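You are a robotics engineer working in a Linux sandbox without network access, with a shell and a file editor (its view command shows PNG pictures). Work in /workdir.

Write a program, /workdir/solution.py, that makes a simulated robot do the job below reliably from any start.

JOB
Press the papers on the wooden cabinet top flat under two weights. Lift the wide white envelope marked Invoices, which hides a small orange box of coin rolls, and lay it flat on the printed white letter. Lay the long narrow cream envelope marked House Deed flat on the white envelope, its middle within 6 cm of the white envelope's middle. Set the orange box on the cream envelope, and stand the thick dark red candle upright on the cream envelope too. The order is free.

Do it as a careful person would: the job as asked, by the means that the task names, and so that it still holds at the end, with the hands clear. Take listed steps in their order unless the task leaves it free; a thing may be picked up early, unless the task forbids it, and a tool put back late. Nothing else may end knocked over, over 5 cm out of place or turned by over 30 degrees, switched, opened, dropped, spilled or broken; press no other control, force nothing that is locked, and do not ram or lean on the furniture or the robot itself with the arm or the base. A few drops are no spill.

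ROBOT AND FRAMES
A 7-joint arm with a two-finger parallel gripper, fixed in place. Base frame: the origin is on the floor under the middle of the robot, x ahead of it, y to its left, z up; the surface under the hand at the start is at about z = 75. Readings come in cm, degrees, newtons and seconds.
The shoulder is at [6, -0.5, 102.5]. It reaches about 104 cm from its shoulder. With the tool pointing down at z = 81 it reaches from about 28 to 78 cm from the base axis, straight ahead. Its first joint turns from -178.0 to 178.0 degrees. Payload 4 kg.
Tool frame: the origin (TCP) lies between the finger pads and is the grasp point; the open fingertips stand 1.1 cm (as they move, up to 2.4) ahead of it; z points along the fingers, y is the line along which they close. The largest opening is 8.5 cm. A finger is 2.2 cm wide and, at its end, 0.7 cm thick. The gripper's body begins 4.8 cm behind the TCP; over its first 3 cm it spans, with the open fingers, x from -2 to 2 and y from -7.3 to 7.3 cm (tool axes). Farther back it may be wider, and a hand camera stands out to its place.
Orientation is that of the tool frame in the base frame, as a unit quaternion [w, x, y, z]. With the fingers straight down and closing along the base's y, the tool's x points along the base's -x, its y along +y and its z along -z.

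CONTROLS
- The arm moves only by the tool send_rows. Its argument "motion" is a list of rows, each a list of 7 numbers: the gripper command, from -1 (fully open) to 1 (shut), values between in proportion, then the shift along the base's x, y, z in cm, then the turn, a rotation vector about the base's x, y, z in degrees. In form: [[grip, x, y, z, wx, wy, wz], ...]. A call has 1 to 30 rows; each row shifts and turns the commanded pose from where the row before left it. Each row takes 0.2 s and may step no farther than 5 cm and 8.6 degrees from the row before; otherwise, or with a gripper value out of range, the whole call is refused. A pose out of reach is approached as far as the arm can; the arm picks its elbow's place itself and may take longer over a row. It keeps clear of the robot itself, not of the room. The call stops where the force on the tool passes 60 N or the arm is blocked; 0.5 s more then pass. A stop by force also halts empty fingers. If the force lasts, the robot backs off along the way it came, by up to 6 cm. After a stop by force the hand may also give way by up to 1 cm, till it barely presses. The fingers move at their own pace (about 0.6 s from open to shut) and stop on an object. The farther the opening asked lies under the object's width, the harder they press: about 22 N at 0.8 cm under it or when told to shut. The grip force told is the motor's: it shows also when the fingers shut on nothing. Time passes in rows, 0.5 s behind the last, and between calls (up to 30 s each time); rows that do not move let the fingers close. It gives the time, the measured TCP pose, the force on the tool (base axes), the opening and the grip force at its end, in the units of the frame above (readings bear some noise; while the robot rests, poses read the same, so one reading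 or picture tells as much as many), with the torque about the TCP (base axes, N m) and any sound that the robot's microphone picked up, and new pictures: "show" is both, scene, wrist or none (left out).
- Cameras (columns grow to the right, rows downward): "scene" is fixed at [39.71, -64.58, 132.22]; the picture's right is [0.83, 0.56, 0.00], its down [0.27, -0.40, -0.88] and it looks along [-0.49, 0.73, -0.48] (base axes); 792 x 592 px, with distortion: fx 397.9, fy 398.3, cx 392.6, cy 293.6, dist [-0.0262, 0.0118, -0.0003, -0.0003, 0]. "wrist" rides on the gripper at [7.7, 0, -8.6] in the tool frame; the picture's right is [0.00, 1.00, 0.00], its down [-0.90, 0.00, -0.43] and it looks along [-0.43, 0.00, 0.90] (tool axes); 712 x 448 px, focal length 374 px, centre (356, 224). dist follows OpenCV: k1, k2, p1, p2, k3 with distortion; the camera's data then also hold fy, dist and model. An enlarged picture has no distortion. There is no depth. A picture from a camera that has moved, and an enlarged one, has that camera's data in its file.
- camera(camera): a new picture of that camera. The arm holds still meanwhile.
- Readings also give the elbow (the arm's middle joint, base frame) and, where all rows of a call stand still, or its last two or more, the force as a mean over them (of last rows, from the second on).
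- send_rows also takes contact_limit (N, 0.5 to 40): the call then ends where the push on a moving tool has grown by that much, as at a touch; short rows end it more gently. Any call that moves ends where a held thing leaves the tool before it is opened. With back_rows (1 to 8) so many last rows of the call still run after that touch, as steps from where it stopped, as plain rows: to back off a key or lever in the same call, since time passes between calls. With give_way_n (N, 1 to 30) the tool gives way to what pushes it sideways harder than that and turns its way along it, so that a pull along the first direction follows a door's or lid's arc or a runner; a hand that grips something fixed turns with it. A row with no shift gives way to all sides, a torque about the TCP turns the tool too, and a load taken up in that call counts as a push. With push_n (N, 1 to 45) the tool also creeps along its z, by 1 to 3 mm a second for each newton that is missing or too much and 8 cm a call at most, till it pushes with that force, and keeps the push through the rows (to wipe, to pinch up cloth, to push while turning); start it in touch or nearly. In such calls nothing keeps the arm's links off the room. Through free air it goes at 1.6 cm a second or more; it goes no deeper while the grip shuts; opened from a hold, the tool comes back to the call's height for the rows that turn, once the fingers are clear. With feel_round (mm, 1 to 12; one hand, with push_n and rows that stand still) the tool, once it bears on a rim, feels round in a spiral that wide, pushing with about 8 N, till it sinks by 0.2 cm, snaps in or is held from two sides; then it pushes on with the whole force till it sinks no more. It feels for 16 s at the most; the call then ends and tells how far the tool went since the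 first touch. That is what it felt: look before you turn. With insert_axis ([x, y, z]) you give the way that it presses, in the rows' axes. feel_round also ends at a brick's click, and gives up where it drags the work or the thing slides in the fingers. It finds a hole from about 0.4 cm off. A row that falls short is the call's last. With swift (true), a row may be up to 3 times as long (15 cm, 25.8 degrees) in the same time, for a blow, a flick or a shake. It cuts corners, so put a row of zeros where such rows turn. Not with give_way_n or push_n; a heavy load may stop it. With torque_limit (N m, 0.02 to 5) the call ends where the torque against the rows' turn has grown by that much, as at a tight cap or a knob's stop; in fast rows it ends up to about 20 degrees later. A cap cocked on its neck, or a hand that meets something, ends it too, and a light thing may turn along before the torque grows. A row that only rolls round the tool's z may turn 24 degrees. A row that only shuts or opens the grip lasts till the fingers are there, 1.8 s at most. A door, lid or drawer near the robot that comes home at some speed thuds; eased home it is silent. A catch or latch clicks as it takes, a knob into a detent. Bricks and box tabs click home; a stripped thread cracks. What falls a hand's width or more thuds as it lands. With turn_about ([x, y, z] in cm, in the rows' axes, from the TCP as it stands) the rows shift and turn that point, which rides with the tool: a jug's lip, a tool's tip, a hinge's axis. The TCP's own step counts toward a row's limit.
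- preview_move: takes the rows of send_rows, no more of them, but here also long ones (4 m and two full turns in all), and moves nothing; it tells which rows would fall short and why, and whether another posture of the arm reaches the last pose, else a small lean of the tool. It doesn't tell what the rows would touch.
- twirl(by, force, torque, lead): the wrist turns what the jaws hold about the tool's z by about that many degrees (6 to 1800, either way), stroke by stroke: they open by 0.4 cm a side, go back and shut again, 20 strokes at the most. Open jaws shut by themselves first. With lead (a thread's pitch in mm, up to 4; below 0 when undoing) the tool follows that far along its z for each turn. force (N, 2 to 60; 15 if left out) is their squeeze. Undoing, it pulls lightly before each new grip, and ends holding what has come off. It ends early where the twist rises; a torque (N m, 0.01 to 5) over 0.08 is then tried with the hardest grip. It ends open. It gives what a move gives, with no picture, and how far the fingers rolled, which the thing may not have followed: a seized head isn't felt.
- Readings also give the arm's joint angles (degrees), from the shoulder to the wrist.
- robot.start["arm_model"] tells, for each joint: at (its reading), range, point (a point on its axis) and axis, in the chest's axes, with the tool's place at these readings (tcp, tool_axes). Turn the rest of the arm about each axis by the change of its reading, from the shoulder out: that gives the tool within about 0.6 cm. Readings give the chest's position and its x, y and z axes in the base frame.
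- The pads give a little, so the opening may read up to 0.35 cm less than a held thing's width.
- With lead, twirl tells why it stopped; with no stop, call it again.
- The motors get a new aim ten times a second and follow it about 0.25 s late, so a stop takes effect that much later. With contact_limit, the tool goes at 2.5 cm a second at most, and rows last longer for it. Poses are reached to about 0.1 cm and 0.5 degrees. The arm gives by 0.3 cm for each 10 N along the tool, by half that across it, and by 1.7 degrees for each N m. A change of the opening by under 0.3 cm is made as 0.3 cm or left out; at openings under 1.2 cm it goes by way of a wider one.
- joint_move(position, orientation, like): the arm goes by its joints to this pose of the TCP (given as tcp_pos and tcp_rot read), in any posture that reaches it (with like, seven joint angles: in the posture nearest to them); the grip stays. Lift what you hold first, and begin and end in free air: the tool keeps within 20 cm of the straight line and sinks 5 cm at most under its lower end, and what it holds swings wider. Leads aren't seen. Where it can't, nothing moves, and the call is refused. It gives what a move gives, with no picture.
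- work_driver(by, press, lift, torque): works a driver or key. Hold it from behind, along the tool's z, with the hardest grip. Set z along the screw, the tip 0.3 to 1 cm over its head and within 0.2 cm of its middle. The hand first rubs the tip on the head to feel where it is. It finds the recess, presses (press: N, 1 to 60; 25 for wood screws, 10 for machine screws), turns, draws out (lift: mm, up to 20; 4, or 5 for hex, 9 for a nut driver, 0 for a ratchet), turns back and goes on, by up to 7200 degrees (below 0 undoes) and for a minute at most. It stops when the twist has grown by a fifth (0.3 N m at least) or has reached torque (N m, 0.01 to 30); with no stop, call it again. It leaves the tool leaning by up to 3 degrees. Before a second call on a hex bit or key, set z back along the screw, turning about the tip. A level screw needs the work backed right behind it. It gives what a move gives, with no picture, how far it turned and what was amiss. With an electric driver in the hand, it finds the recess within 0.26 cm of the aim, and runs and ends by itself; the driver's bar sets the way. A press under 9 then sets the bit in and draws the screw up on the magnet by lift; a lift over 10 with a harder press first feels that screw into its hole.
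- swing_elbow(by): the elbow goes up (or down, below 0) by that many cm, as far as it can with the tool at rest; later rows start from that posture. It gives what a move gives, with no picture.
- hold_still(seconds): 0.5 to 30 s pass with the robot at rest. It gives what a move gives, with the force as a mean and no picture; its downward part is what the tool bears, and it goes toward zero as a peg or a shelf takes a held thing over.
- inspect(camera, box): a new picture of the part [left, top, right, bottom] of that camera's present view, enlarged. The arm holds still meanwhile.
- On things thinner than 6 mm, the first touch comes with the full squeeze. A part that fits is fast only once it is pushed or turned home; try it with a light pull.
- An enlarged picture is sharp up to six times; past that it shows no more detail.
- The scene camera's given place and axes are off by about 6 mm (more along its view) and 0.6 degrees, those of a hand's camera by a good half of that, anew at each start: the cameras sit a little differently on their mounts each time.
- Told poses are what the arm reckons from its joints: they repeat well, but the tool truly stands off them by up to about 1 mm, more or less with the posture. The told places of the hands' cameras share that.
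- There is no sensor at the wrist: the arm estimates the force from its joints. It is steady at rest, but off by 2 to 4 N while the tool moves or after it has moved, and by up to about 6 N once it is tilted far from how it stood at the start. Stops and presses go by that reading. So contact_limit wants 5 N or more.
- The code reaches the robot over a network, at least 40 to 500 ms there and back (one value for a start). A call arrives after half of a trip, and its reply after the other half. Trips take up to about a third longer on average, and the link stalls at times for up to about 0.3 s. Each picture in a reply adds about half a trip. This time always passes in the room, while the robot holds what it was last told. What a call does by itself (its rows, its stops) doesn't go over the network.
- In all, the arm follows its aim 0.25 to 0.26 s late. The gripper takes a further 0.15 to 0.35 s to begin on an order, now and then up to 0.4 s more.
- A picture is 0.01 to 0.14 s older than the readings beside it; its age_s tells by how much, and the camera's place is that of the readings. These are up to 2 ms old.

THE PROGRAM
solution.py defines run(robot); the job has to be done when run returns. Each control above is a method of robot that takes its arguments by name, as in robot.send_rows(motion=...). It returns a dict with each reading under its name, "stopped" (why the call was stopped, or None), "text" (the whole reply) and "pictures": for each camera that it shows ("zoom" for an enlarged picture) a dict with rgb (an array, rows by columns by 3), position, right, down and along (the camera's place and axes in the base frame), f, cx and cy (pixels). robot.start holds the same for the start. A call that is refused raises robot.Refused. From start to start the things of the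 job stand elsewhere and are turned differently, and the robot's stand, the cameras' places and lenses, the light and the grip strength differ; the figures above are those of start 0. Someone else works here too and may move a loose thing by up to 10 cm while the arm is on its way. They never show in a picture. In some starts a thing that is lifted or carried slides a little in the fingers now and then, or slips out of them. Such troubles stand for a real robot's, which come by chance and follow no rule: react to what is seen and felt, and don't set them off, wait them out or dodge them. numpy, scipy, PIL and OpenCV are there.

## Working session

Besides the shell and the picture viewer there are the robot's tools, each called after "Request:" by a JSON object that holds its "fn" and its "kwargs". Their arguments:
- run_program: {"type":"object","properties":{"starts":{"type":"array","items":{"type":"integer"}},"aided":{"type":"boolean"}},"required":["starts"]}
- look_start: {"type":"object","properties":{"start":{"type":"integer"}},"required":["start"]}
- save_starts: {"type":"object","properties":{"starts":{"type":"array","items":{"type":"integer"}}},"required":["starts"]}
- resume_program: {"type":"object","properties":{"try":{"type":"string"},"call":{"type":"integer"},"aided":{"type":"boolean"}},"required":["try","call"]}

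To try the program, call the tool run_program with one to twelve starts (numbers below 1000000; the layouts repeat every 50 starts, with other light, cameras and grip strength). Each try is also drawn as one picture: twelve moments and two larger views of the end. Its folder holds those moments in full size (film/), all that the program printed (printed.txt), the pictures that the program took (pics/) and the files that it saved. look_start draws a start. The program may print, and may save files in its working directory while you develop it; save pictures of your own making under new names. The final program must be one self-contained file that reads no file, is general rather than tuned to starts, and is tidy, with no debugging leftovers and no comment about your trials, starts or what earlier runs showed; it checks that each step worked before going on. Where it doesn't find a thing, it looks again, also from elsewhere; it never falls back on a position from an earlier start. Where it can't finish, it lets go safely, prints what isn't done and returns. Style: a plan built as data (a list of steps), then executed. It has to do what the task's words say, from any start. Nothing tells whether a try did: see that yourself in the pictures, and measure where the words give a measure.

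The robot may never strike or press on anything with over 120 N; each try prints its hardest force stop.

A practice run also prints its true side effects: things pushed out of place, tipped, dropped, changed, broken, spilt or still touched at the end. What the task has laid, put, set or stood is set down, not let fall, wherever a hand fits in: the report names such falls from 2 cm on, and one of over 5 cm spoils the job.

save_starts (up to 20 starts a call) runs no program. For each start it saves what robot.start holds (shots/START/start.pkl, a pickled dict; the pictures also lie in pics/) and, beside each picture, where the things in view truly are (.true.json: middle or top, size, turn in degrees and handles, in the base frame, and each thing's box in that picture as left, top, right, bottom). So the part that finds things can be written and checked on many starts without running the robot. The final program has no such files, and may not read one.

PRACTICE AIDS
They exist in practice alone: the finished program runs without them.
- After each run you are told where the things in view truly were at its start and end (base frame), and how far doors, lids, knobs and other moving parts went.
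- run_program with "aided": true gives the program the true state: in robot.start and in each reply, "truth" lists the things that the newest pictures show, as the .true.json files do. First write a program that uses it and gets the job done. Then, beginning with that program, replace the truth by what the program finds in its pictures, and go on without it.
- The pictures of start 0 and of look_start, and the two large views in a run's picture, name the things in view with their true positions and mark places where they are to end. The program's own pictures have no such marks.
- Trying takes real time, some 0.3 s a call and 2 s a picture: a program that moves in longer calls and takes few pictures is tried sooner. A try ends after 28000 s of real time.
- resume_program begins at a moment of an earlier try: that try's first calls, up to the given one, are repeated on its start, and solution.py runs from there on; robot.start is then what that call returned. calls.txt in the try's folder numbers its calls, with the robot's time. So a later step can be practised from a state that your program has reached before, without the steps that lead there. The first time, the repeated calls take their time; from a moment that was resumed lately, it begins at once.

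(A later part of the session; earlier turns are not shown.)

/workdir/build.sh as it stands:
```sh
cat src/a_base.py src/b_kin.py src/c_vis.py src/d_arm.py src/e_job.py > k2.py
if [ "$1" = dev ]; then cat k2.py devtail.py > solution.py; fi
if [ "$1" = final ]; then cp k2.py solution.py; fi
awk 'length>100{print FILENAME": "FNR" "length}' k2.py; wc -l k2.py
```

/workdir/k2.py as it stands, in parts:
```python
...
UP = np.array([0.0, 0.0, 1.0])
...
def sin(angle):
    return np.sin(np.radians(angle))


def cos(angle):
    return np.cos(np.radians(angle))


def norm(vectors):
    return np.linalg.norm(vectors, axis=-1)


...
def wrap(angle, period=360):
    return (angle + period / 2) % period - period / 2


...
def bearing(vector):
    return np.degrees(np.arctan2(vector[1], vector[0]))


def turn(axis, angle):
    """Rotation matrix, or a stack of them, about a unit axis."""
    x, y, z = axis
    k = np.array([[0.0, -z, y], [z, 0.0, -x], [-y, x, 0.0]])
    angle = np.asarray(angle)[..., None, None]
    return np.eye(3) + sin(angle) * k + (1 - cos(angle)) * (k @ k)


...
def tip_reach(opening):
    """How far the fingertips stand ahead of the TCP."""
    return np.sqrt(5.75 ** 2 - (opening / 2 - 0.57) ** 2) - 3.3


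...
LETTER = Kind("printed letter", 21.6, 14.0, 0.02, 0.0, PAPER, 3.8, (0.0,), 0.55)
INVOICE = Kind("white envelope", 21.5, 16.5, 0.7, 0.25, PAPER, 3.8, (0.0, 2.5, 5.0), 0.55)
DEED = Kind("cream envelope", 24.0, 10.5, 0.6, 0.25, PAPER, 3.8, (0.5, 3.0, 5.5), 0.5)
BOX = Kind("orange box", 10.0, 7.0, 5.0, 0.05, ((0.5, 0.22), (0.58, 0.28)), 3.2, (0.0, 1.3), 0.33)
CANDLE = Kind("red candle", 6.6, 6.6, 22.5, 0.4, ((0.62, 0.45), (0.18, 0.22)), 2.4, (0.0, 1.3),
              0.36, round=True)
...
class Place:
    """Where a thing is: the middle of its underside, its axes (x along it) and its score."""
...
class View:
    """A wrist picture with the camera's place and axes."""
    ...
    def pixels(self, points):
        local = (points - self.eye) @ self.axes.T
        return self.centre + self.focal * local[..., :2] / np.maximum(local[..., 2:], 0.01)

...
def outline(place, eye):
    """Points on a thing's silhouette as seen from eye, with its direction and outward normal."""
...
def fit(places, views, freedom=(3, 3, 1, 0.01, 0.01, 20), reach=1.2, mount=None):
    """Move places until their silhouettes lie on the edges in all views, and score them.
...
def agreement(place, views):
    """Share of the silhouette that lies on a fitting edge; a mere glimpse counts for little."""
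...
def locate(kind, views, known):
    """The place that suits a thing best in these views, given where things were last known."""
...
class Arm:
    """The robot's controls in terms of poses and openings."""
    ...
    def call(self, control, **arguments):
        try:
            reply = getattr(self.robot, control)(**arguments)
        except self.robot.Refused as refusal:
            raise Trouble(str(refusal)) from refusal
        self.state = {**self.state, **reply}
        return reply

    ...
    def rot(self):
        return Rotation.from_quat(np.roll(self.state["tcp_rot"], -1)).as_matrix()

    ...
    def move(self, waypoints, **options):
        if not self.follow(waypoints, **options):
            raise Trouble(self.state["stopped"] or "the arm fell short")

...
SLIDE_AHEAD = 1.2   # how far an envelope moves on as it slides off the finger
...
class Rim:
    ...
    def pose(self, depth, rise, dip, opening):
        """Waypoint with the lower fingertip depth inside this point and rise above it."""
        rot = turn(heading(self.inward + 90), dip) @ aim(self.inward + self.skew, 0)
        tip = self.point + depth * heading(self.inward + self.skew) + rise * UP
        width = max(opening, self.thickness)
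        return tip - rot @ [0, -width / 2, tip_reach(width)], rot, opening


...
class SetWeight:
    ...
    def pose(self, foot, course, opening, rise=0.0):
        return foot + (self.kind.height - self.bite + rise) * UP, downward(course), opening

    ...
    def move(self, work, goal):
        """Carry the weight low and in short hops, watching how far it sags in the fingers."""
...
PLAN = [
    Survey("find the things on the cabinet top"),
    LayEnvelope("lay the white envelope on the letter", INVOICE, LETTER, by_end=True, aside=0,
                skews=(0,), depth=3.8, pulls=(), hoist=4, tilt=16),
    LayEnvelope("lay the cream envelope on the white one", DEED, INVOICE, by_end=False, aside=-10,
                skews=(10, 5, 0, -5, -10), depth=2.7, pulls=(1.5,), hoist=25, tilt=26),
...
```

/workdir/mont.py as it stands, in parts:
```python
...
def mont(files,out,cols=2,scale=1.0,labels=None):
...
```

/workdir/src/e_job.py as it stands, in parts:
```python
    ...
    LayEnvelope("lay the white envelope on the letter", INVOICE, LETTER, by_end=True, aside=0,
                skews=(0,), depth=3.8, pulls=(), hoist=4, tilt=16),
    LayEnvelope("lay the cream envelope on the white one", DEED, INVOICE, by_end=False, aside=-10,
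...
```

Request:
{"fn": "resume_program", "kwargs": {"try": "015_start24", "call": 39, "aided": true}}

```text
start 24: the program ran to its end; ended at 102 s after 17 calls; force stops 0; side effects: invoice is still touched; invoice doesn't lie flat; picture: runs/017_start24/film.png
truly, at the start (base frame, cm): invoice envelope middle [46.5, 18.0, 80.3], turned 0.0 degrees; letter middle [48.5, -5.0, 75.0], its own corners [[42.7, -16.5, 75.0], [56.6, -15.0, 75.0], [54.3, 6.5, 75.0], [40.4, 5.0, 75.0]], 100% lying open; deed envelope middle [52.5, 63.0, 80.9], turned 90.0 degrees; pillar candle middle [43.0, 38.2, 86.2], turned -156.0 degrees; framed lake photo middle [69.5, -7.2, 88.3], turned -97.0 degrees; pale blue award panel middle [68.1, -22.4, 87.7], turned -100.0 degrees; small framed photo middle [67.0, 26.7, 86.2], turned -85.0 degrees
truly, at the end (base frame, cm): invoice envelope middle [48.9, -9.1, 80.1], turned 0.0 degrees; letter middle [48.7, -9.3, 75.0], its own corners [[42.6, -20.7, 75.0], [56.6, -19.5, 75.0], [54.8, 2.0, 75.0], [40.9, 0.8, 75.0]], 100% lying open; deed envelope middle [52.5, 63.0, 80.9], turned 90.0 degrees; coin roll box middle [46.5, 18.0, 77.5], turned 90.0 degrees; pillar candle middle [43.0, 38.2, 86.2], turned -156.0 degrees; pale blue award panel middle [68.1, -22.4, 87.7], turned -100.0 degrees; framed lake photo middle [69.5, -7.2, 88.3], turned -97.0 degrees
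truly, parts that move: lateral file upper drawer slides from 0 (shut) to 360 (open) mm: 0 at the start, 0 to 0 on the way, 0 at the end
start tip [ 48.65 -14.08  76.18] op 6.05 inv ([48.6, -6.2, 77.2], 10) letter [48.5, -5.3, 75.0] [-0.8, 0.0, 3.8]
back 1 tip [ 48.71 -15.11  76.12] op 6.05 inv ([48.7, -7.3, 77.2], 10) letter [48.6, -6.2, 75.0] [0.8, 0.7, 3.8]
back 2 tip [ 48.58 -16.08  76.2 ] op 6.05 inv ([48.7, -8.2, 77.2], 10) letter [48.6, -7.1, 75.0] [0.0, -0.5, 2.2]
back 3 tip [ 48.69 -17.01  76.13] op 5.99 inv ([48.8, -9.2, 77.2], 10) letter [48.7, -8.0, 75.0] [1.0, 1.0, 4.2]
back 4.3 tip [ 48.6  -18.31  76.21] op 5.99 inv ([48.8, -10.5, 77.2], 10) letter [48.7, -9.2, 75.0] [-0.3, -0.2, 3.6]
up 1 tip [ 48.7  -18.42  77.2 ] op 6.05 inv ([48.8, -10.7, 77.7], 13) letter [48.7, -9.3, 75.0] [0.5, -2.2, 2.9]
up 2 tip [ 48.73 -18.31  78.19] op 6.05 inv ([48.9, -10.6, 78.2], 15) letter [48.7, -9.1, 75.0] [-0.8, -1.4, 2.8]
up 4 tip [ 48.58 -18.4   80.16] op 6.05 inv ([48.8, -10.2, 78.9], 19) letter [48.6, -9.0, 75.0] [0.8, -0.8, 2.5]
up 8 tip [ 48.76 -18.42  84.19] op 6.05 inv ([48.9, -9.1, 80.1], 27) letter [48.7, -9.3, 75.0] [0.5, 0.6, 1.8]
```

```bash
cd /workdir && ls runs/017_start24/pics | head -30; cat mont.py
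```

```text
052_wrist.json
052_wrist.png
054_wrist.json
054_wrist.png
056_wrist.json
056_wrist.png
059_wrist.json
059_wrist.png
061_wrist.json
061_wrist.png
063_wrist.json
063_wrist.png
065_wrist.json
065_wrist.png
068_wrist.json
068_wrist.png
070_wrist.json
070_wrist.png
import sys,cv2,numpy as np
def mont(files,out,cols=2,scale=1.0,labels=None):
    ims=[cv2.imread(f) if isinstance(f,str) else f for f in files]
    h=max(i.shape[0] for i in ims); w=max(i.shape[1] for i in ims)
    rows=(len(ims)+cols-1)//cols
    M=np.zeros((rows*h,cols*w,3),np.uint8)
    for k,i in enumerate(ims):
        r,c=divmod(k,cols); M[r*h:r*h+i.shape[0],c*w:c*w+i.shape[1]]=i
        lab=labels[k] if labels else (files[k][-28:] if isinstance(files[k],str) else str(k))
        cv2.putText(M,lab,(c*w+4,r*h+16),0,0.55,(0,255,255),1)
    if scale!=1: M=cv2.resize(M,None,fx=scale,fy=scale,interpolation=cv2.INTER_AREA)
    cv2.imwrite(out,M)
if __name__=='__main__':
    mont(sys.argv[4:],sys.argv[1],int(sys.argv[2]),float(sys.argv[3]))
```

```bash
cd /workdir && python3 mont.py v/m.png 2 1 runs/017_start24/pics/052_wrist.png runs/017_start24/pics/061_wrist.png runs/017_start24/pics/070_wrist.png $(ls runs/016_start24/pics/*.png | tail -3 | head -1)
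```

```text
(no output)
```

View /workdir/v/m.png

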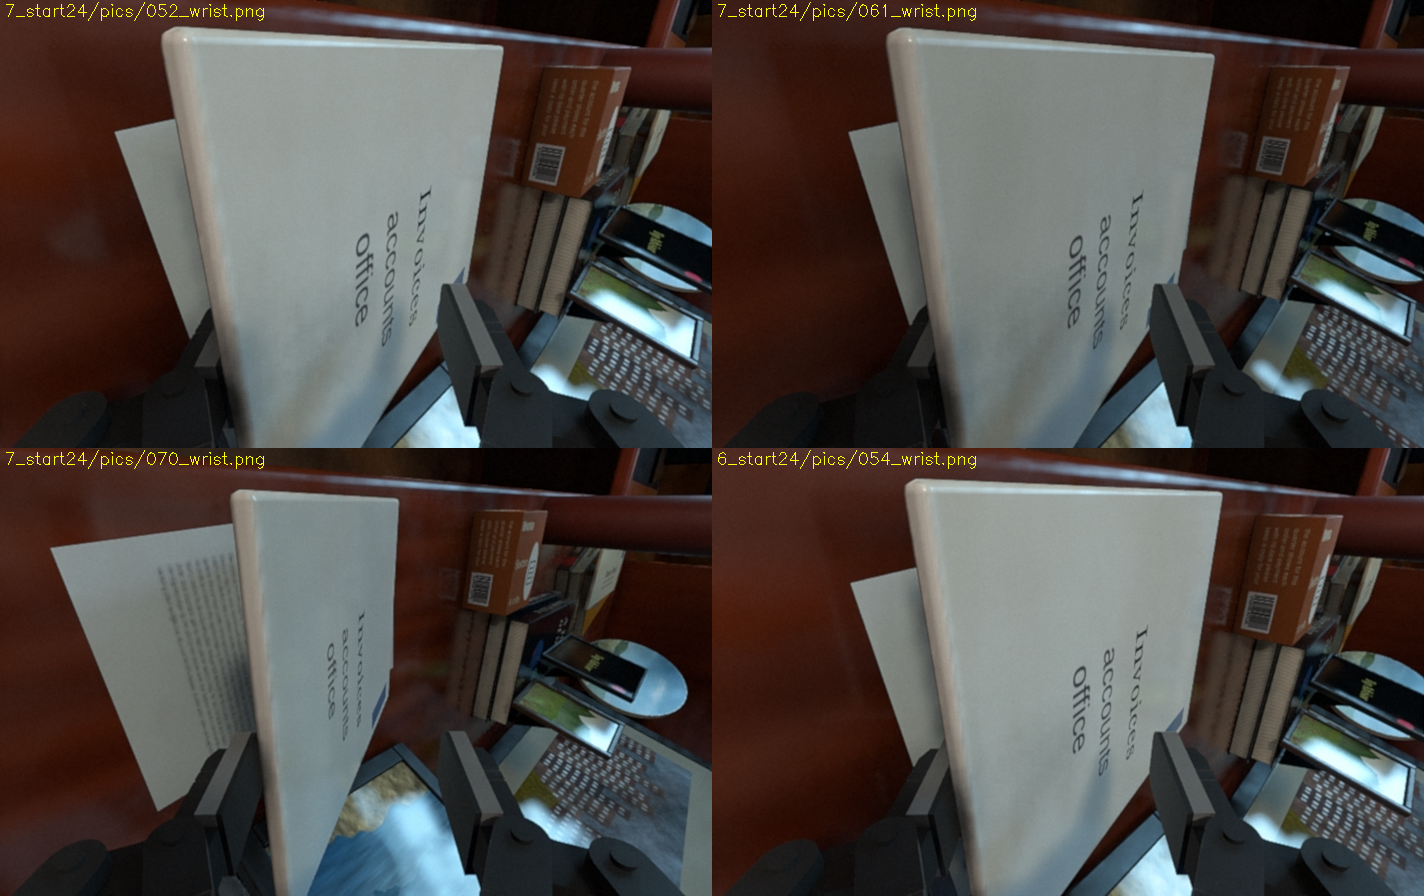

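```bash
cd /workdir && ls runs | tr '\n' ' '; echo; grep -h "HOLD.*envelope\|SLID.*envelope" runs/01[45]*/log.txt | cut -c1-120; grep -l "" runs/*/printed.txt | wc -l; grep -ih "slid" runs/0{0,1}*/printed.txt | cut -c1-170 | head -60
```

```text
002_start1 004_start0 005_start0 006_start0 007_start0 008_start0 009_start0 009_start1 009_start4 009_start6 010_start1 010_start10 010_start11 010_start12 010_start13 010_start2 010_start3 010_start4 010_start5 010_start7 010_start8 010_start9 011_start14 011_start4 012_start0 012_start1 012_start2 012_start3 012_start4 012_start5 012_start6 012_start7 013_start0 013_start10 013_start11 013_start12 013_start13 013_start14 013_start15 013_start16 013_start8 013_start9 014_start0 014_start4 015_start0 015_start1 015_start2 015_start21 015_start24 015_start28 015_start3 015_start6 016_start24 017_start24 
  84.6 HOLD invoice envelope [-0.08  0.06  9.83] 0.72 22.7
 197.3 HOLD deed envelope [10.16  0.03  5.11] 0.6 22.1
 209.5 HOLD deed envelope [10.4   0.03  3.63] 0.6 21.8
 211.1 SLID deed envelope [-0.1  -0.03  0.8 ] [51.9, 63.2, 84.7] 3 0.6
  78.1 HOLD invoice envelope [0.13 0.06 9.83] 0.72 21.6
 197.7 HOLD deed envelope [10.06  0.01  4.96] 0.59 20.8
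 210.2 HOLD deed envelope [10.11 -0.07  3.48] 0.59 20.6
 214.7 SLID deed envelope [-0.12  0.08  0.57] [36.7, 72.9, 105.6] 4 0.59
 226.5 SLID deed envelope [ 0.27 -0.01 -0.88] [33.9, 54.1, 112.3] 22 0.59
 236.7 SLID deed envelope [-0.2   0.04  1.14] [32.6, 8.0, 85.5] 9 0.59
  74.1 HOLD invoice envelope [-0.05  0.14  9.87] 0.69 45.5
 189.5 HOLD deed envelope [10.63  0.02  4.22] 0.6 43.4
 201.1 HOLD deed envelope [10.66  0.03  2.61] 0.6 42.9
  62.9 HOLD invoice envelope [-0.16  0.1   9.45] 0.69 24.0
 177.9 HOLD deed envelope [ 8.87 -0.05  6.77] 0.6 22.3
 189.3 HOLD deed envelope [ 8.85 -0.05  5.38] 0.6 22.9
 208.5 SLID deed envelope [ 0.46  0.07 -0.37] [33.9, 40.3, 107.4] 18 0.6
 212.2 SLID deed envelope [ 0.31 -0.01 -0.54] [27.6, 20.9, 97.7] 17 0.6
  93.2 HOLD invoice envelope [-0.37  0.06  9.64] 0.68 41.1
 209.7 HOLD deed envelope [10.85 -0.1   3.51] 0.6 39.4
 220.3 HOLD deed envelope [10.85 -0.17  2.04] 0.6 39.3
  74.1 HOLD invoice envelope [-0.    0.06  9.32] 0.68 31.0
 155.9 HOLD deed envelope [ 8.75 -0.1   6.81] 0.59 30.1
 166.5 HOLD deed envelope [ 8.79 -0.08  5.22] 0.59 29.6
  85.1 HOLD invoice envelope [-0.06  0.06  9.57] 0.68 45.4
 196.3 HOLD deed envelope [9.45 0.09 6.01] 0.6 42.9
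 207.4 HOLD deed envelope [ 9.53 -0.01  4.62] 0.6 43.0
  66.3 HOLD invoice envelope [0.1  0.04 9.52] 0.72 22.5
 182.0 HOLD deed envelope [8.93 0.   6.57] 0.6 22.0
 193.3 HOLD deed envelope [8.96 0.04 5.16] 0.6 21.7
  69.4 HOLD invoice envelope [-0.28  0.13  9.49] 0.67 31.1
 171.8 HOLD deed envelope [10.44  0.01  4.27] 0.6 29.5
 182.6 HOLD deed envelope [10.52  0.03  2.82] 0.6 29.5
53
SLID lift2 98.5 deed envelope [-0.1 -0.   0.7] [38.6, 68.2, 98.4] 5 0.6 22.5
SLID jm 108.2 deed envelope [-0.5 -0.   0.9] [48.4, 45.4, 107.6] 15 0.6 23.1
SLID jm 114.9 deed envelope [-0.5 -0.   0.7] [48.2, 31.5, 107.0] 22 0.6 22.8
SLID tilt 130.8 deed envelope [ 0.1  0.9 -0.1] [35.7, 1.9, 78.1] 18 0.76 24.0
SLID carry 172.3 coin roll box [-0.  -0.   0.4] [49.5, 5.8, 80.0] 1 6.88 23.1
SLID carry 206.7 pillar candle [-0.1  0.   1.1] [44.8, 0.8, 88.2] 1 6.48 22.6
SLID jm 88.7 deed envelope [-0.2 -0.   0.7] [38.1, 66.5, 106.1] 8 0.61 35.7
SLID carry 220.4 deed envelope [ 0.7 -0.  -1.2] [48.4, 66.7, 99.5] 20 0.6 21.4
SLID carry 297.2 coin roll box [-0.  -0.1  1.3] [36.2, -4.1, 79.6] 0 6.92 23.4
SLID carry 228.7 deed envelope [ 0.3 -0.1 -0.3] [44.2, 1.0, 100.2] 10 0.6 22.1
SLID carry 311.9 coin roll box [-0.  -0.1  0.5] [51.9, -7.7, 80.3] 1 6.88 22.4
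SLID lift 354.6 pillar candle [-0.2 -0.1  3. ] [46.1, 40.5, 86.3] 0 6.48 23.0
SLID lift 370.7 pillar candle [0.  0.  0.7] [46.1, 40.6, 88.5] 0 6.48 22.5
SLID carry 376.4 pillar candle [-0.1 -0.   0.6] [44.0, -0.8, 87.9] 0 6.48 23.4
SLID carry 213.1 deed envelope [ 1.7  0.  -6.6] [69.9, 40.0, 116.4] 27 0.68 40.5
SLID carry 175.8 deed envelope [ 0.5 -0.  -1.5] [35.4, 79.3, 117.1] 23 0.59 21.4
SLID carry 186.2 deed envelope [ 0.8 -0.1 -0.3] [29.6, 31.2, 95.7] 26 0.59 20.8
SLID lift 298.2 pillar candle [-0.1 -0.   2. ] [30.4, 53.1, 87.4] 1 6.55 21.9
SLID lift 120.6 deed envelope [-0.3 -0.   0.7] [43.4, 67.8, 105.4] 5 0.61 36.3
SLID carry 160.3 deed envelope [ 0.1  0.1 -0.4] [37.2, 19.0, 106.3] 8 0.61 36.8
SLID carry 259.8 pillar candle [0.1 0.  0.4] [34.5, 4.1, 88.9] 0 6.59 36.9
SLID carry 141.9 deed envelope [ 0.4 -0.1 -0.6] [39.4, 57.8, 112.7] 31 0.6 27.2
SLID carry 143.7 deed envelope [ 0.3  0.  -0.5] [39.7, 49.6, 110.7] 31 0.6 26.5
SLID carry 151.2 deed envelope [0.6 0.  0.3] [29.4, 9.9, 92.1] 12 0.6 27.0
SLID carry 254.8 pillar candle [ 0.1 -0.   0.5] [27.6, -1.2, 89.0] 0 6.47 26.1
SLID lift 271.8 pillar candle [0.  0.1 2.9] [28.0, 46.7, 86.3] 0 6.46 24.9
SLID carry 56.0 invoice envelope [ 0.  -0.2  0.7] [32.9, -0.6, 83.3] 3 0.68 31.9
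SLID carry 156.9 deed envelope [ 0.3 -0.  -0.7] [40.2, 66.0, 116.0] 29 0.59 30.5
SLID carry 173.4 deed envelope [-0.4 -0.1  1.1] [31.1, 8.4, 87.7] 11 0.59 30.8
SLID lay 179.0 deed envelope [-0.   0.4  0. ] [32.7, -4.7, 78.4] 22 0.65 31.1
SLID carry 239.7 coin roll box [1.1 2.4 4.6] [34.3, 8.3, 77.8] 6 1.43 28.6
SLID carry 239.7 coin roll box [0.  0.3 0.3] [34.4, 8.6, 77.5] 0 1.43 28.6
SLID carry 47.6 invoice envelope [ 0.  -0.1  0.8] [33.0, 9.4, 83.4] 3 0.68 36.4
SLID carry 205.0 coin roll box [ 0.  -0.   0.6] [36.3, 1.8, 80.3] 0 6.84 36.2
SLID carry 246.4 pillar candle [-0.  -0.1  0.5] [29.0, 9.4, 88.8] 0 6.48 36.5
```

```bash
cd /workdir && awk '$2>183 && $2<200' runs/015_start24/calls.txt; cat > exp1.py <<'E'

np.set_printoptions(precision=2,suppress=True,linewidth=200)
def run(robot):
    arm=Arm(robot);arm.asked_opening=0
    s=PLAN[2]
    goal=Place(DEED,np.array([49.0,-9.07,75.7]),turn(UP,90))
    rim=s.rim(goal,10)
    def show(tag,pic=False):
        if pic: arm.call('camera',camera='wrist')
        T={t['name']:t for t in arm.state['truth']}
        i=T.get('deed envelope');l=T.get('invoice envelope')
        tip=arm.pos+arm.rot@[0,-arm.opening/2,tip_reach(arm.opening)]
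        print(tag,'tip',tip,'op',arm.opening,'deed',i and (i['centre'],i['tilt'],i['yaw']),'inv',l and l['centre'],flush=True)
    show('start',True)
    span, bite, tilt = s.span, s.bite, s.tilt
    def propping(slope, dip, opening, spare=0.0):
        depth = span * (1 - cos(slope)) + bite * cos(dip) - SLIDE_AHEAD
        return rim.pose(depth, span * sin(slope) - bite * sin(dip) + spare, dip, opening)
    low = np.degrees(np.arcsin((1.3 + bite * sin(30)) / span))
    arm.move([propping(tilt, tilt, 0, 0.4)], step=1, turn_step=3);show('down')
    arm.move([propping(tilt, tilt, 2, 0.2)], rest=2);show('open',True)
    arm.move([propping(tilt + (low - tilt) * part, tilt + (30 - tilt) * min(1, 1.5 * part),
                       2 + 4 * min(1, 2 * part)) for part in np.linspace(0, 1, 9)[1:]]);show('low',True)
    depth = span * (1 - cos(low)) + bite * cos(30) - SLIDE_AHEAD
    arm.move([rim.pose(depth - 1, 1, 42, 6)], step=0.5, turn_step=2.5);show('42',True)
    for d in (2,3,4,5.7):
        arm.move([rim.pose(depth - d, 1, 42, 6)], step=0.5);show(f'back {d}',d in(3,5.7))
    arm.move([rim.pose(depth - bite - 2.5, 9, 42, 6)]);show('up')
E
cat k2.py exp1.py > solution.py
```

```text
82 185.5 s joint_move
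83 187.4 s joint_move
84 187.5 s camera
85 189.6 s send_rows
86 190.8 s send_rows
87 193.2 s send_rows
88 195.0 s send_rows
89 197.8 s send_rows
90 199.6 s send_rows
```

Request:
{"fn": "resume_program", "kwargs": {"try": "015_start24", "call": 84, "aided": true}}

```text
start 24: the program ran to its end; ended at 203 s after 15 calls; force stops 0; side effects: invoice envelope was let fall 4 cm into its place; picture: runs/018_start24/film.png
truly, at the start (base frame, cm): invoice envelope middle [46.5, 18.0, 80.3], turned 0.0 degrees; letter middle [48.5, -5.0, 75.0], its own corners [[42.7, -16.5, 75.0], [56.6, -15.0, 75.0], [54.3, 6.5, 75.0], [40.4, 5.0, 75.0]], 100% lying open; deed envelope middle [52.5, 63.0, 80.9], turned 90.0 degrees; pillar candle middle [43.0, 38.2, 86.2], turned -156.0 degrees; framed lake photo middle [69.5, -7.2, 88.3], turned -97.0 degrees; pale blue award panel middle [68.1, -22.4, 87.7], turned -100.0 degrees; small framed photo middle [67.0, 26.7, 86.2], turned -85.0 degrees
truly, at the end (base frame, cm): invoice envelope middle [48.9, -9.2, 75.4], turned 0.0 degrees; letter middle [48.7, -8.7, 75.0], its own corners [[42.5, -20.0, 75.0], [56.5, -18.9, 75.0], [54.8, 2.7, 75.0], [40.8, 1.6, 75.0]], 100% lying open; deed envelope middle [49.8, -9.6, 76.0], turned 96.0 degrees; coin roll box middle [46.5, 18.0, 77.5], turned 90.0 degrees; pillar candle middle [43.0, 38.2, 86.2], turned -156.0 degrees; pale blue award panel middle [68.1, -22.4, 87.7], turned -100.0 degrees; framed lake photo middle [69.5, -7.2, 88.3], turned -97.0 degrees
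truly, parts that move: lateral file upper drawer slides from 0 (shut) to 360 (open) mm: 0 at the start, 0 to 0 on the way, 0 at the end; hutch third door turns from 0 (shut) to 95 (open) degrees: 0 at the start, 0 to 0 on the way, 0 at the end
start tip [ 47.85 -18.31  84.67] op 0.59 deed ([49.1, -9.2, 84.8], 10, 90.0) inv [48.9, -9.3, 75.4]
down tip [ 47.35 -18.52  78.92] op 0.59 deed ([48.6, -9.3, 78.7], 26, 90.0) inv [48.9, -9.3, 75.4]
open tip [ 47.36 -18.41  78.66] op 2.0 deed ([48.7, -9.2, 78.3], 25, 90.0) inv [48.9, -9.2, 75.4]
low tip [ 46.75 -18.52  77.  ] op 5.97 deed ([48.7, -9.2, 77.5], 17, 91.0) inv [48.9, -9.2, 75.4]
42 tip [ 45.69 -18.77  76.72] op 5.97 deed ([49.4, -9.5, 76.9], 9, 95.0) inv [48.9, -9.2, 75.4]
back 2 tip [ 44.81 -18.84  76.73] op 5.97 deed ([49.8, -9.6, 76.0], 0, 96.0) inv [48.9, -9.2, 75.4]
back 3 tip [ 43.73 -19.02  76.64] op 5.97 deed ([49.8, -9.6, 76.0], 0, 96.0) inv [48.9, -9.2, 75.4]
back 4 tip [ 42.75 -19.28  76.74] op 5.97 deed ([49.8, -9.6, 76.0], 0, 96.0) inv [48.9, -9.2, 75.4]
back 5.7 tip [ 41.14 -19.65  76.7 ] op 5.97 deed ([49.8, -9.6, 76.0], 0, 96.0) inv [48.9, -9.2, 75.4]
up tip [ 40.05 -19.58  84.7 ] op 5.97 deed ([49.8, -9.6, 76.0], 0, 96.0) inv [48.9, -9.2, 75.4]
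```

```bash
cd /workdir && sed -i 's/skews=(0,), depth=3.8/skews=(0,), depth=3.4/' src/e_job.py && sh build.sh && cat > ev2.py <<'E'
import sys,pickle,glob,importlib,numpy as np,cv2
from k2 import *
np.set_printoptions(precision=2,suppress=True,linewidth=200)
NM={LETTER:'letter',INVOICE:'invoice envelope',DEED:'deed envelope',BOX:'coin roll box',CANDLE:'pillar candle'}
KD={v:k for k,v in NM.items()}
def true(k,T):
    t=T.get(NM[k])
    if t is None: return None
    c=np.array(t['centre'],float)
    if k is LETTER:
        C=np.array(t['own_corners']);return Place(k,C.mean(0),turn(UP,bearing(C[3]+C[2]-C[0]-C[1])))
    if 'foot_top_z' in t and t['tilt']==0 and k.height>1: c[2]=t['foot_top_z'][0]
    elif t['tilt']==0: c[2]=(c[2]+np.mean(t['foot_top_z']))/2-k.height/2
    else: c[2]-=k.height/2
    return Place(k,c,turn(UP,t['yaw']+(90 if k in(INVOICE,BOX) else 0)))
def err(p,T):
    t=true(p.kind,T)
    return np.full(4,np.nan) if t is None else np.r_[p.pos-t.pos,0 if p.kind.round else wrap(p.course-t.course,180)]
def load(d):
    tr,sees,views=pickle.load(open(d+'/dev.pkl','rb'))
    L=open(d+'/log.txt').read()
    import re
    m=re.search(r'ORIGIN \[(.*?)\]',L);origin=np.array(m[1].split(),float)
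    def mk(i,eye,axes):
        p=dict(views[i]);p['rgb']=cv2.imdecode(p['rgb'],1);v=View(p);v.eye=eye;v.axes=axes;v.id=i;v.rgb=p['rgb'];return v
    for s in sees:
        s['mk']=lambda s=s:[mk(*v) for v in s['views']]
        s['kind']=KD[s['kind']];s['known']={KD[n]:Place(KD[n],*q) for n,q in s['known'].items()};s['origin']=origin;s['d']=d
    return sees
def draw(v,ps,cols=((0,255,0),(255,0,255),(0,255,255))):
    im=np.ascontiguousarray(v.rgb[...,::-1])
    for p,c in zip(ps,cols):
        if p is None: continue
        pts=outline(p,v.eye)[0]
        for x,y in v.pixels(pts): 
            if abs(x)<3000 and abs(y)<3000: cv2.circle(im,(int(round(x)),int(round(y))),1,c,-1)
    return im
E
cat > t20.py <<'E'
from ev2 import *
from mont import mont
ims=[];labs=[]
for d in sorted(glob.glob('runs/015_start*')):
    for s in load(d):
        if s['kind'] is not BOX: continue
        V=s['mk']();p=locate(BOX,V,s['known']);t=true(BOX,s['truth'])
        tt=fit([t],V,freedom=(.3,.3,.2,.01,.01,2),reach=.5)[0][0]
        e=err(p,s['truth'])
        print(d[9:],round(s['t']),s['tag'][:6],[v.id for v in V],'%.2f'%p.score,e,'true %.2f'%tt.score,err(tt,s['truth']),[round(float(norm(v.eye-t.top))) for v in V],np.array([agreement(tt,[v]) for v in V]))
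        if abs(e[:3]).max()>1 and len(ims)<12:
            for v in V[-2:]: ims.append(draw(v,[tt,p]));labs.append(f"{d[9:]} {s['t']:.0f} {p.score:.2f} {tt.score:.2f}")
mont(ims,'v/m.png',3,0.8,labs)
E
time python3 t20.py
```

```text
k2.py: 512 101
k2.py: 518 103
k2.py: 762 101
1091 k2.py
start0 284 deed e [14, 16] 0.40 [ 0.01 -0.13 -0.1  -0.16] true 0.40 [ 0.   -0.13 -0.09 -0.07] [42, 42] [0.4  0.41]
start0 292 coin r [17] 0.68 [ 0.05 -0.14 -0.16 -0.12] true 0.68 [ 0.03 -0.14 -0.1  -0.07] [18] [0.68]
start0 349 coin r [30, 31] 0.60 [ 0.16 -0.19 -0.26 -0.04] true 0.55 [ 0.02 -0.08 -0.04 -0.06] [36, 37] [0.29 0.62]
start0 460 pillar [57, 58] 0.35 [ 0.   -0.22 -0.25 -0.32] true 0.37 [-0.08 -0.11 -0.   -0.06] [48, 51] [0.37 0.  ]
start1 267 deed e [14, 16] 0.37 [ 28.77 -62.72   0.06 -48.72] true 0.32 [-0.18  0.06 -0.03 -0.21] [42, 42] [0.32 0.32]
start1 281 coin r [19, 20] 0.37 [-11.96  49.62  -0.01 -89.7 ] true 0.41 [-0.17 -0.21 -0.03 -0.37] [52, 46] [0.   0.41]
start1 301 coin r [23] 0.37 [-12.21  53.71   1.17  87.38] true 0.00 [0. 0. 0. 0.] [61] [0.]
start1 314 coin r [24, 25] 0.34 [-13.78  40.27  -0.31  89.05] true 0.00 [-0. -0.  0.  0.] [65, 55] [0. 0.]
start1 341 coin r [28] 0.26 [ -8.24  41.74   1.21 -88.86] true 0.00 [0. 0. 0. 0.] [53] [0.]
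start1 356 coin r [29, 30] 0.38 [-13.75  35.58  -0.78 -89.78] true 0.29 [-0.21 -0.1  -0.04 -0.09] [59, 50] [0.29 0.  ]
start1 378 coin r [33] 0.28 [ -7.46  38.24   1.28 -76.38] true 0.00 [0. 0. 0. 0.] [48] [0.]
start1 392 coin r [34, 35] 0.39 [-0.08 -0.44 -0.26  0.01] true 0.38 [-0.24 -0.13 -0.04 -0.19] [56, 48] [0.38 0.  ]
start1 408 coin r [38] 0.57 [-0.08 -0.26 -0.28 -0.23] true 0.57 [-0.15 -0.24 -0.14 -0.19] [19] [0.57]
start1 457 coin r [52, 53] 0.54 [-0.12 -0.29 -0.22 -0.33] true 0.53 [-0.12 -0.25 -0.11 -0.24] [36, 38] [0.37 0.5 ]
start1 554 pillar [78, 79] 0.51 [-0.06 -0.28 -0.22  1.17] true 0.45 [-0.08 -0.13  0.01  0.03] [47, 51] [0.26 0.25]
start2 262 deed e [14, 16] 0.37 [-0.17  0.5   0.05 -0.44] true 0.36 [-0.14 -0.   -0.05 -0.17] [42, 41] [0.37 0.36]
start2 274 coin r [19] 0.66 [-0.08  0.06 -0.18 -0.08] true 0.67 [-0.08  0.07 -0.13 -0.06] [18] [0.67]
start2 322 coin r [33, 34] 0.56 [-0.15  0.07 -0.17 -0.48] true 0.56 [-0.16  0.07 -0.1  -0.37] [36, 37] [0.44 0.47]
start2 430 pillar [58, 59, 60, 61] 0.56 [ 0.63 -0.54 -2.25  0.04] true 0.41 [-0.21  0.11 -0.07 -0.13] [47, 50, 34, 34] [0.27 0.19 0.39 0.35]
start21 281 deed e [14, 16] 0.27 [-0.92 -0.24  1.24  0.06] true 0.31 [-0.36 -0.12 -0.12 -0.05] [42, 42] [0.3  0.32]
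start21 286 deed e [14, 16, 17] 0.41 [-0.38 -0.13 -0.12 -0.07] true 0.41 [-0.37 -0.12 -0.12 -0.06] [42, 42, 36] [0.31 0.32 0.58]
start21 295 coin r [19] 0.65 [-0.34 -0.06 -0.17 -0.11] true 0.61 [ 0.09 -0.06 -0.04 -0.04] [18] [0.61]
start21 337 coin r [32, 33] 0.61 [-0.22 -0.07 -0.19  0.59] true 0.61 [-0.23 -0.06 -0.12  0.4 ] [36, 38] [0.48 0.59]
start21 459 pillar [63, 64] 0.41 [-25.62 -20.82  -1.39 -47.  ] true 0.29 [-0.05  0.14 -0.03  0.07] [47, 51] [0.29 0.  ]
start24 219 deed e [13, 15] 0.51 [ 0.05  0.21  0.07 -0.04] true 0.51 [ 0.07  0.2   0.02 -0.03] [43, 36] [0.39 0.62]
start24 223 coin r [16] 0.63 [ 0.18  0.14 -0.09  0.05] true 0.62 [ 0.12  0.14 -0.04  0.05] [18] [0.62]
start24 270 coin r [31, 32] 0.52 [ 0.15  0.19 -0.02  0.25] true 0.51 [ 0.13  0.18 -0.02  0.08] [36, 38] [0.51 0.4 ]
start24 357 pillar [55, 56, 57] 0.41 [ 0.3   0.02 -0.36  0.65] true 0.37 [ 0.15  0.24 -0.06  0.39] [46, 50, 34] [0.19 0.34 0.33]
start28 275 deed e [14, 16] 0.40 [-0.09  0.03 -0.08 -0.36] true 0.40 [-0.09  0.01 -0.06 -0.27] [41, 40] [0.39 0.41]
start28 282 coin r [17] 0.60 [-0.09  0.06 -0.15 -0.14] true 0.62 [-0.08  0.06 -0.07 -0.05] [18] [0.62]
start28 329 coin r [31, 32] 0.53 [-0.14  0.09 -0.18 -0.35] true 0.52 [-0.15  0.07 -0.04 -0.33] [36, 38] [0.44 0.44]
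start28 419 pillar [56, 57, 58] 0.48 [-24.07 -20.01  -1.32 -29.87] true 0.42 [-0.13  0.03 -0.05 -0.14] [47, 51, 34] [0.29 0.25 0.42]
start3 260 deed e [15, 17] 0.44 [ 0.75  1.27  1.45 89.86] true 0.46 [-0.1   0.1  -0.04 -0.04] [42, 41] [0.46 0.45]
start3 275 coin r [20] 0.53 [-0.09  0.4   0.15  0.07] true 0.55 [-0.02  0.23 -0.09  0.15] [20] [0.55]
start3 290 coin r [21, 22] 0.64 [-0.04  0.05 -0.16  0.  ] true 0.64 [-0.05  0.06 -0.14  0.02] [37, 40] [0.71 0.58]
start3 296 coin r [23] 0.71 [-0.02  0.   -0.13 -0.09] true 0.70 [-0.03  0.01 -0.07 -0.03] [18] [0.7]
start3 339 coin r [36, 37] 0.60 [ 0.    0.07 -0.18 -0.09] true 0.60 [-0.03  0.09 -0.09 -0.13] [35, 37] [0.48 0.59]
start3 441 pillar [62, 63, 64, 65] 0.54 [ 1.3  -0.62 -2.85  1.29] true 0.42 [-0.13  0.08 -0.04 -0.31] [47, 50, 35, 35] [0.36 0.01 0.39 0.41]
start6 244 deed e [14, 16] 0.39 [-0.48 -0.22  0.11 -0.45] true 0.39 [-0.4  -0.04 -0.09 -0.28] [41, 41] [0.38 0.39]
start6 256 coin r [19] 0.65 [-0.4  -0.08 -0.18 -0.22] true 0.61 [-0.15 -0.07 -0.07 -0.12] [19] [0.61]
start6 299 coin r [32, 33] 0.53 [-0.35 -0.02 -0.4  -0.02] true 0.48 [-0.25 -0.11 -0.01 -0.45] [36, 38] [0.42 0.45]
start6 381 pillar [59, 60] 0.39 [-26.22 -20.84  -1.35 -47.64] true 0.25 [-0.2   0.27 -0.07  0.2 ] [48, 52] [0.25 0.  ]
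real	0m37.965s
user	0m37.214s
sys	0m0.603s
```

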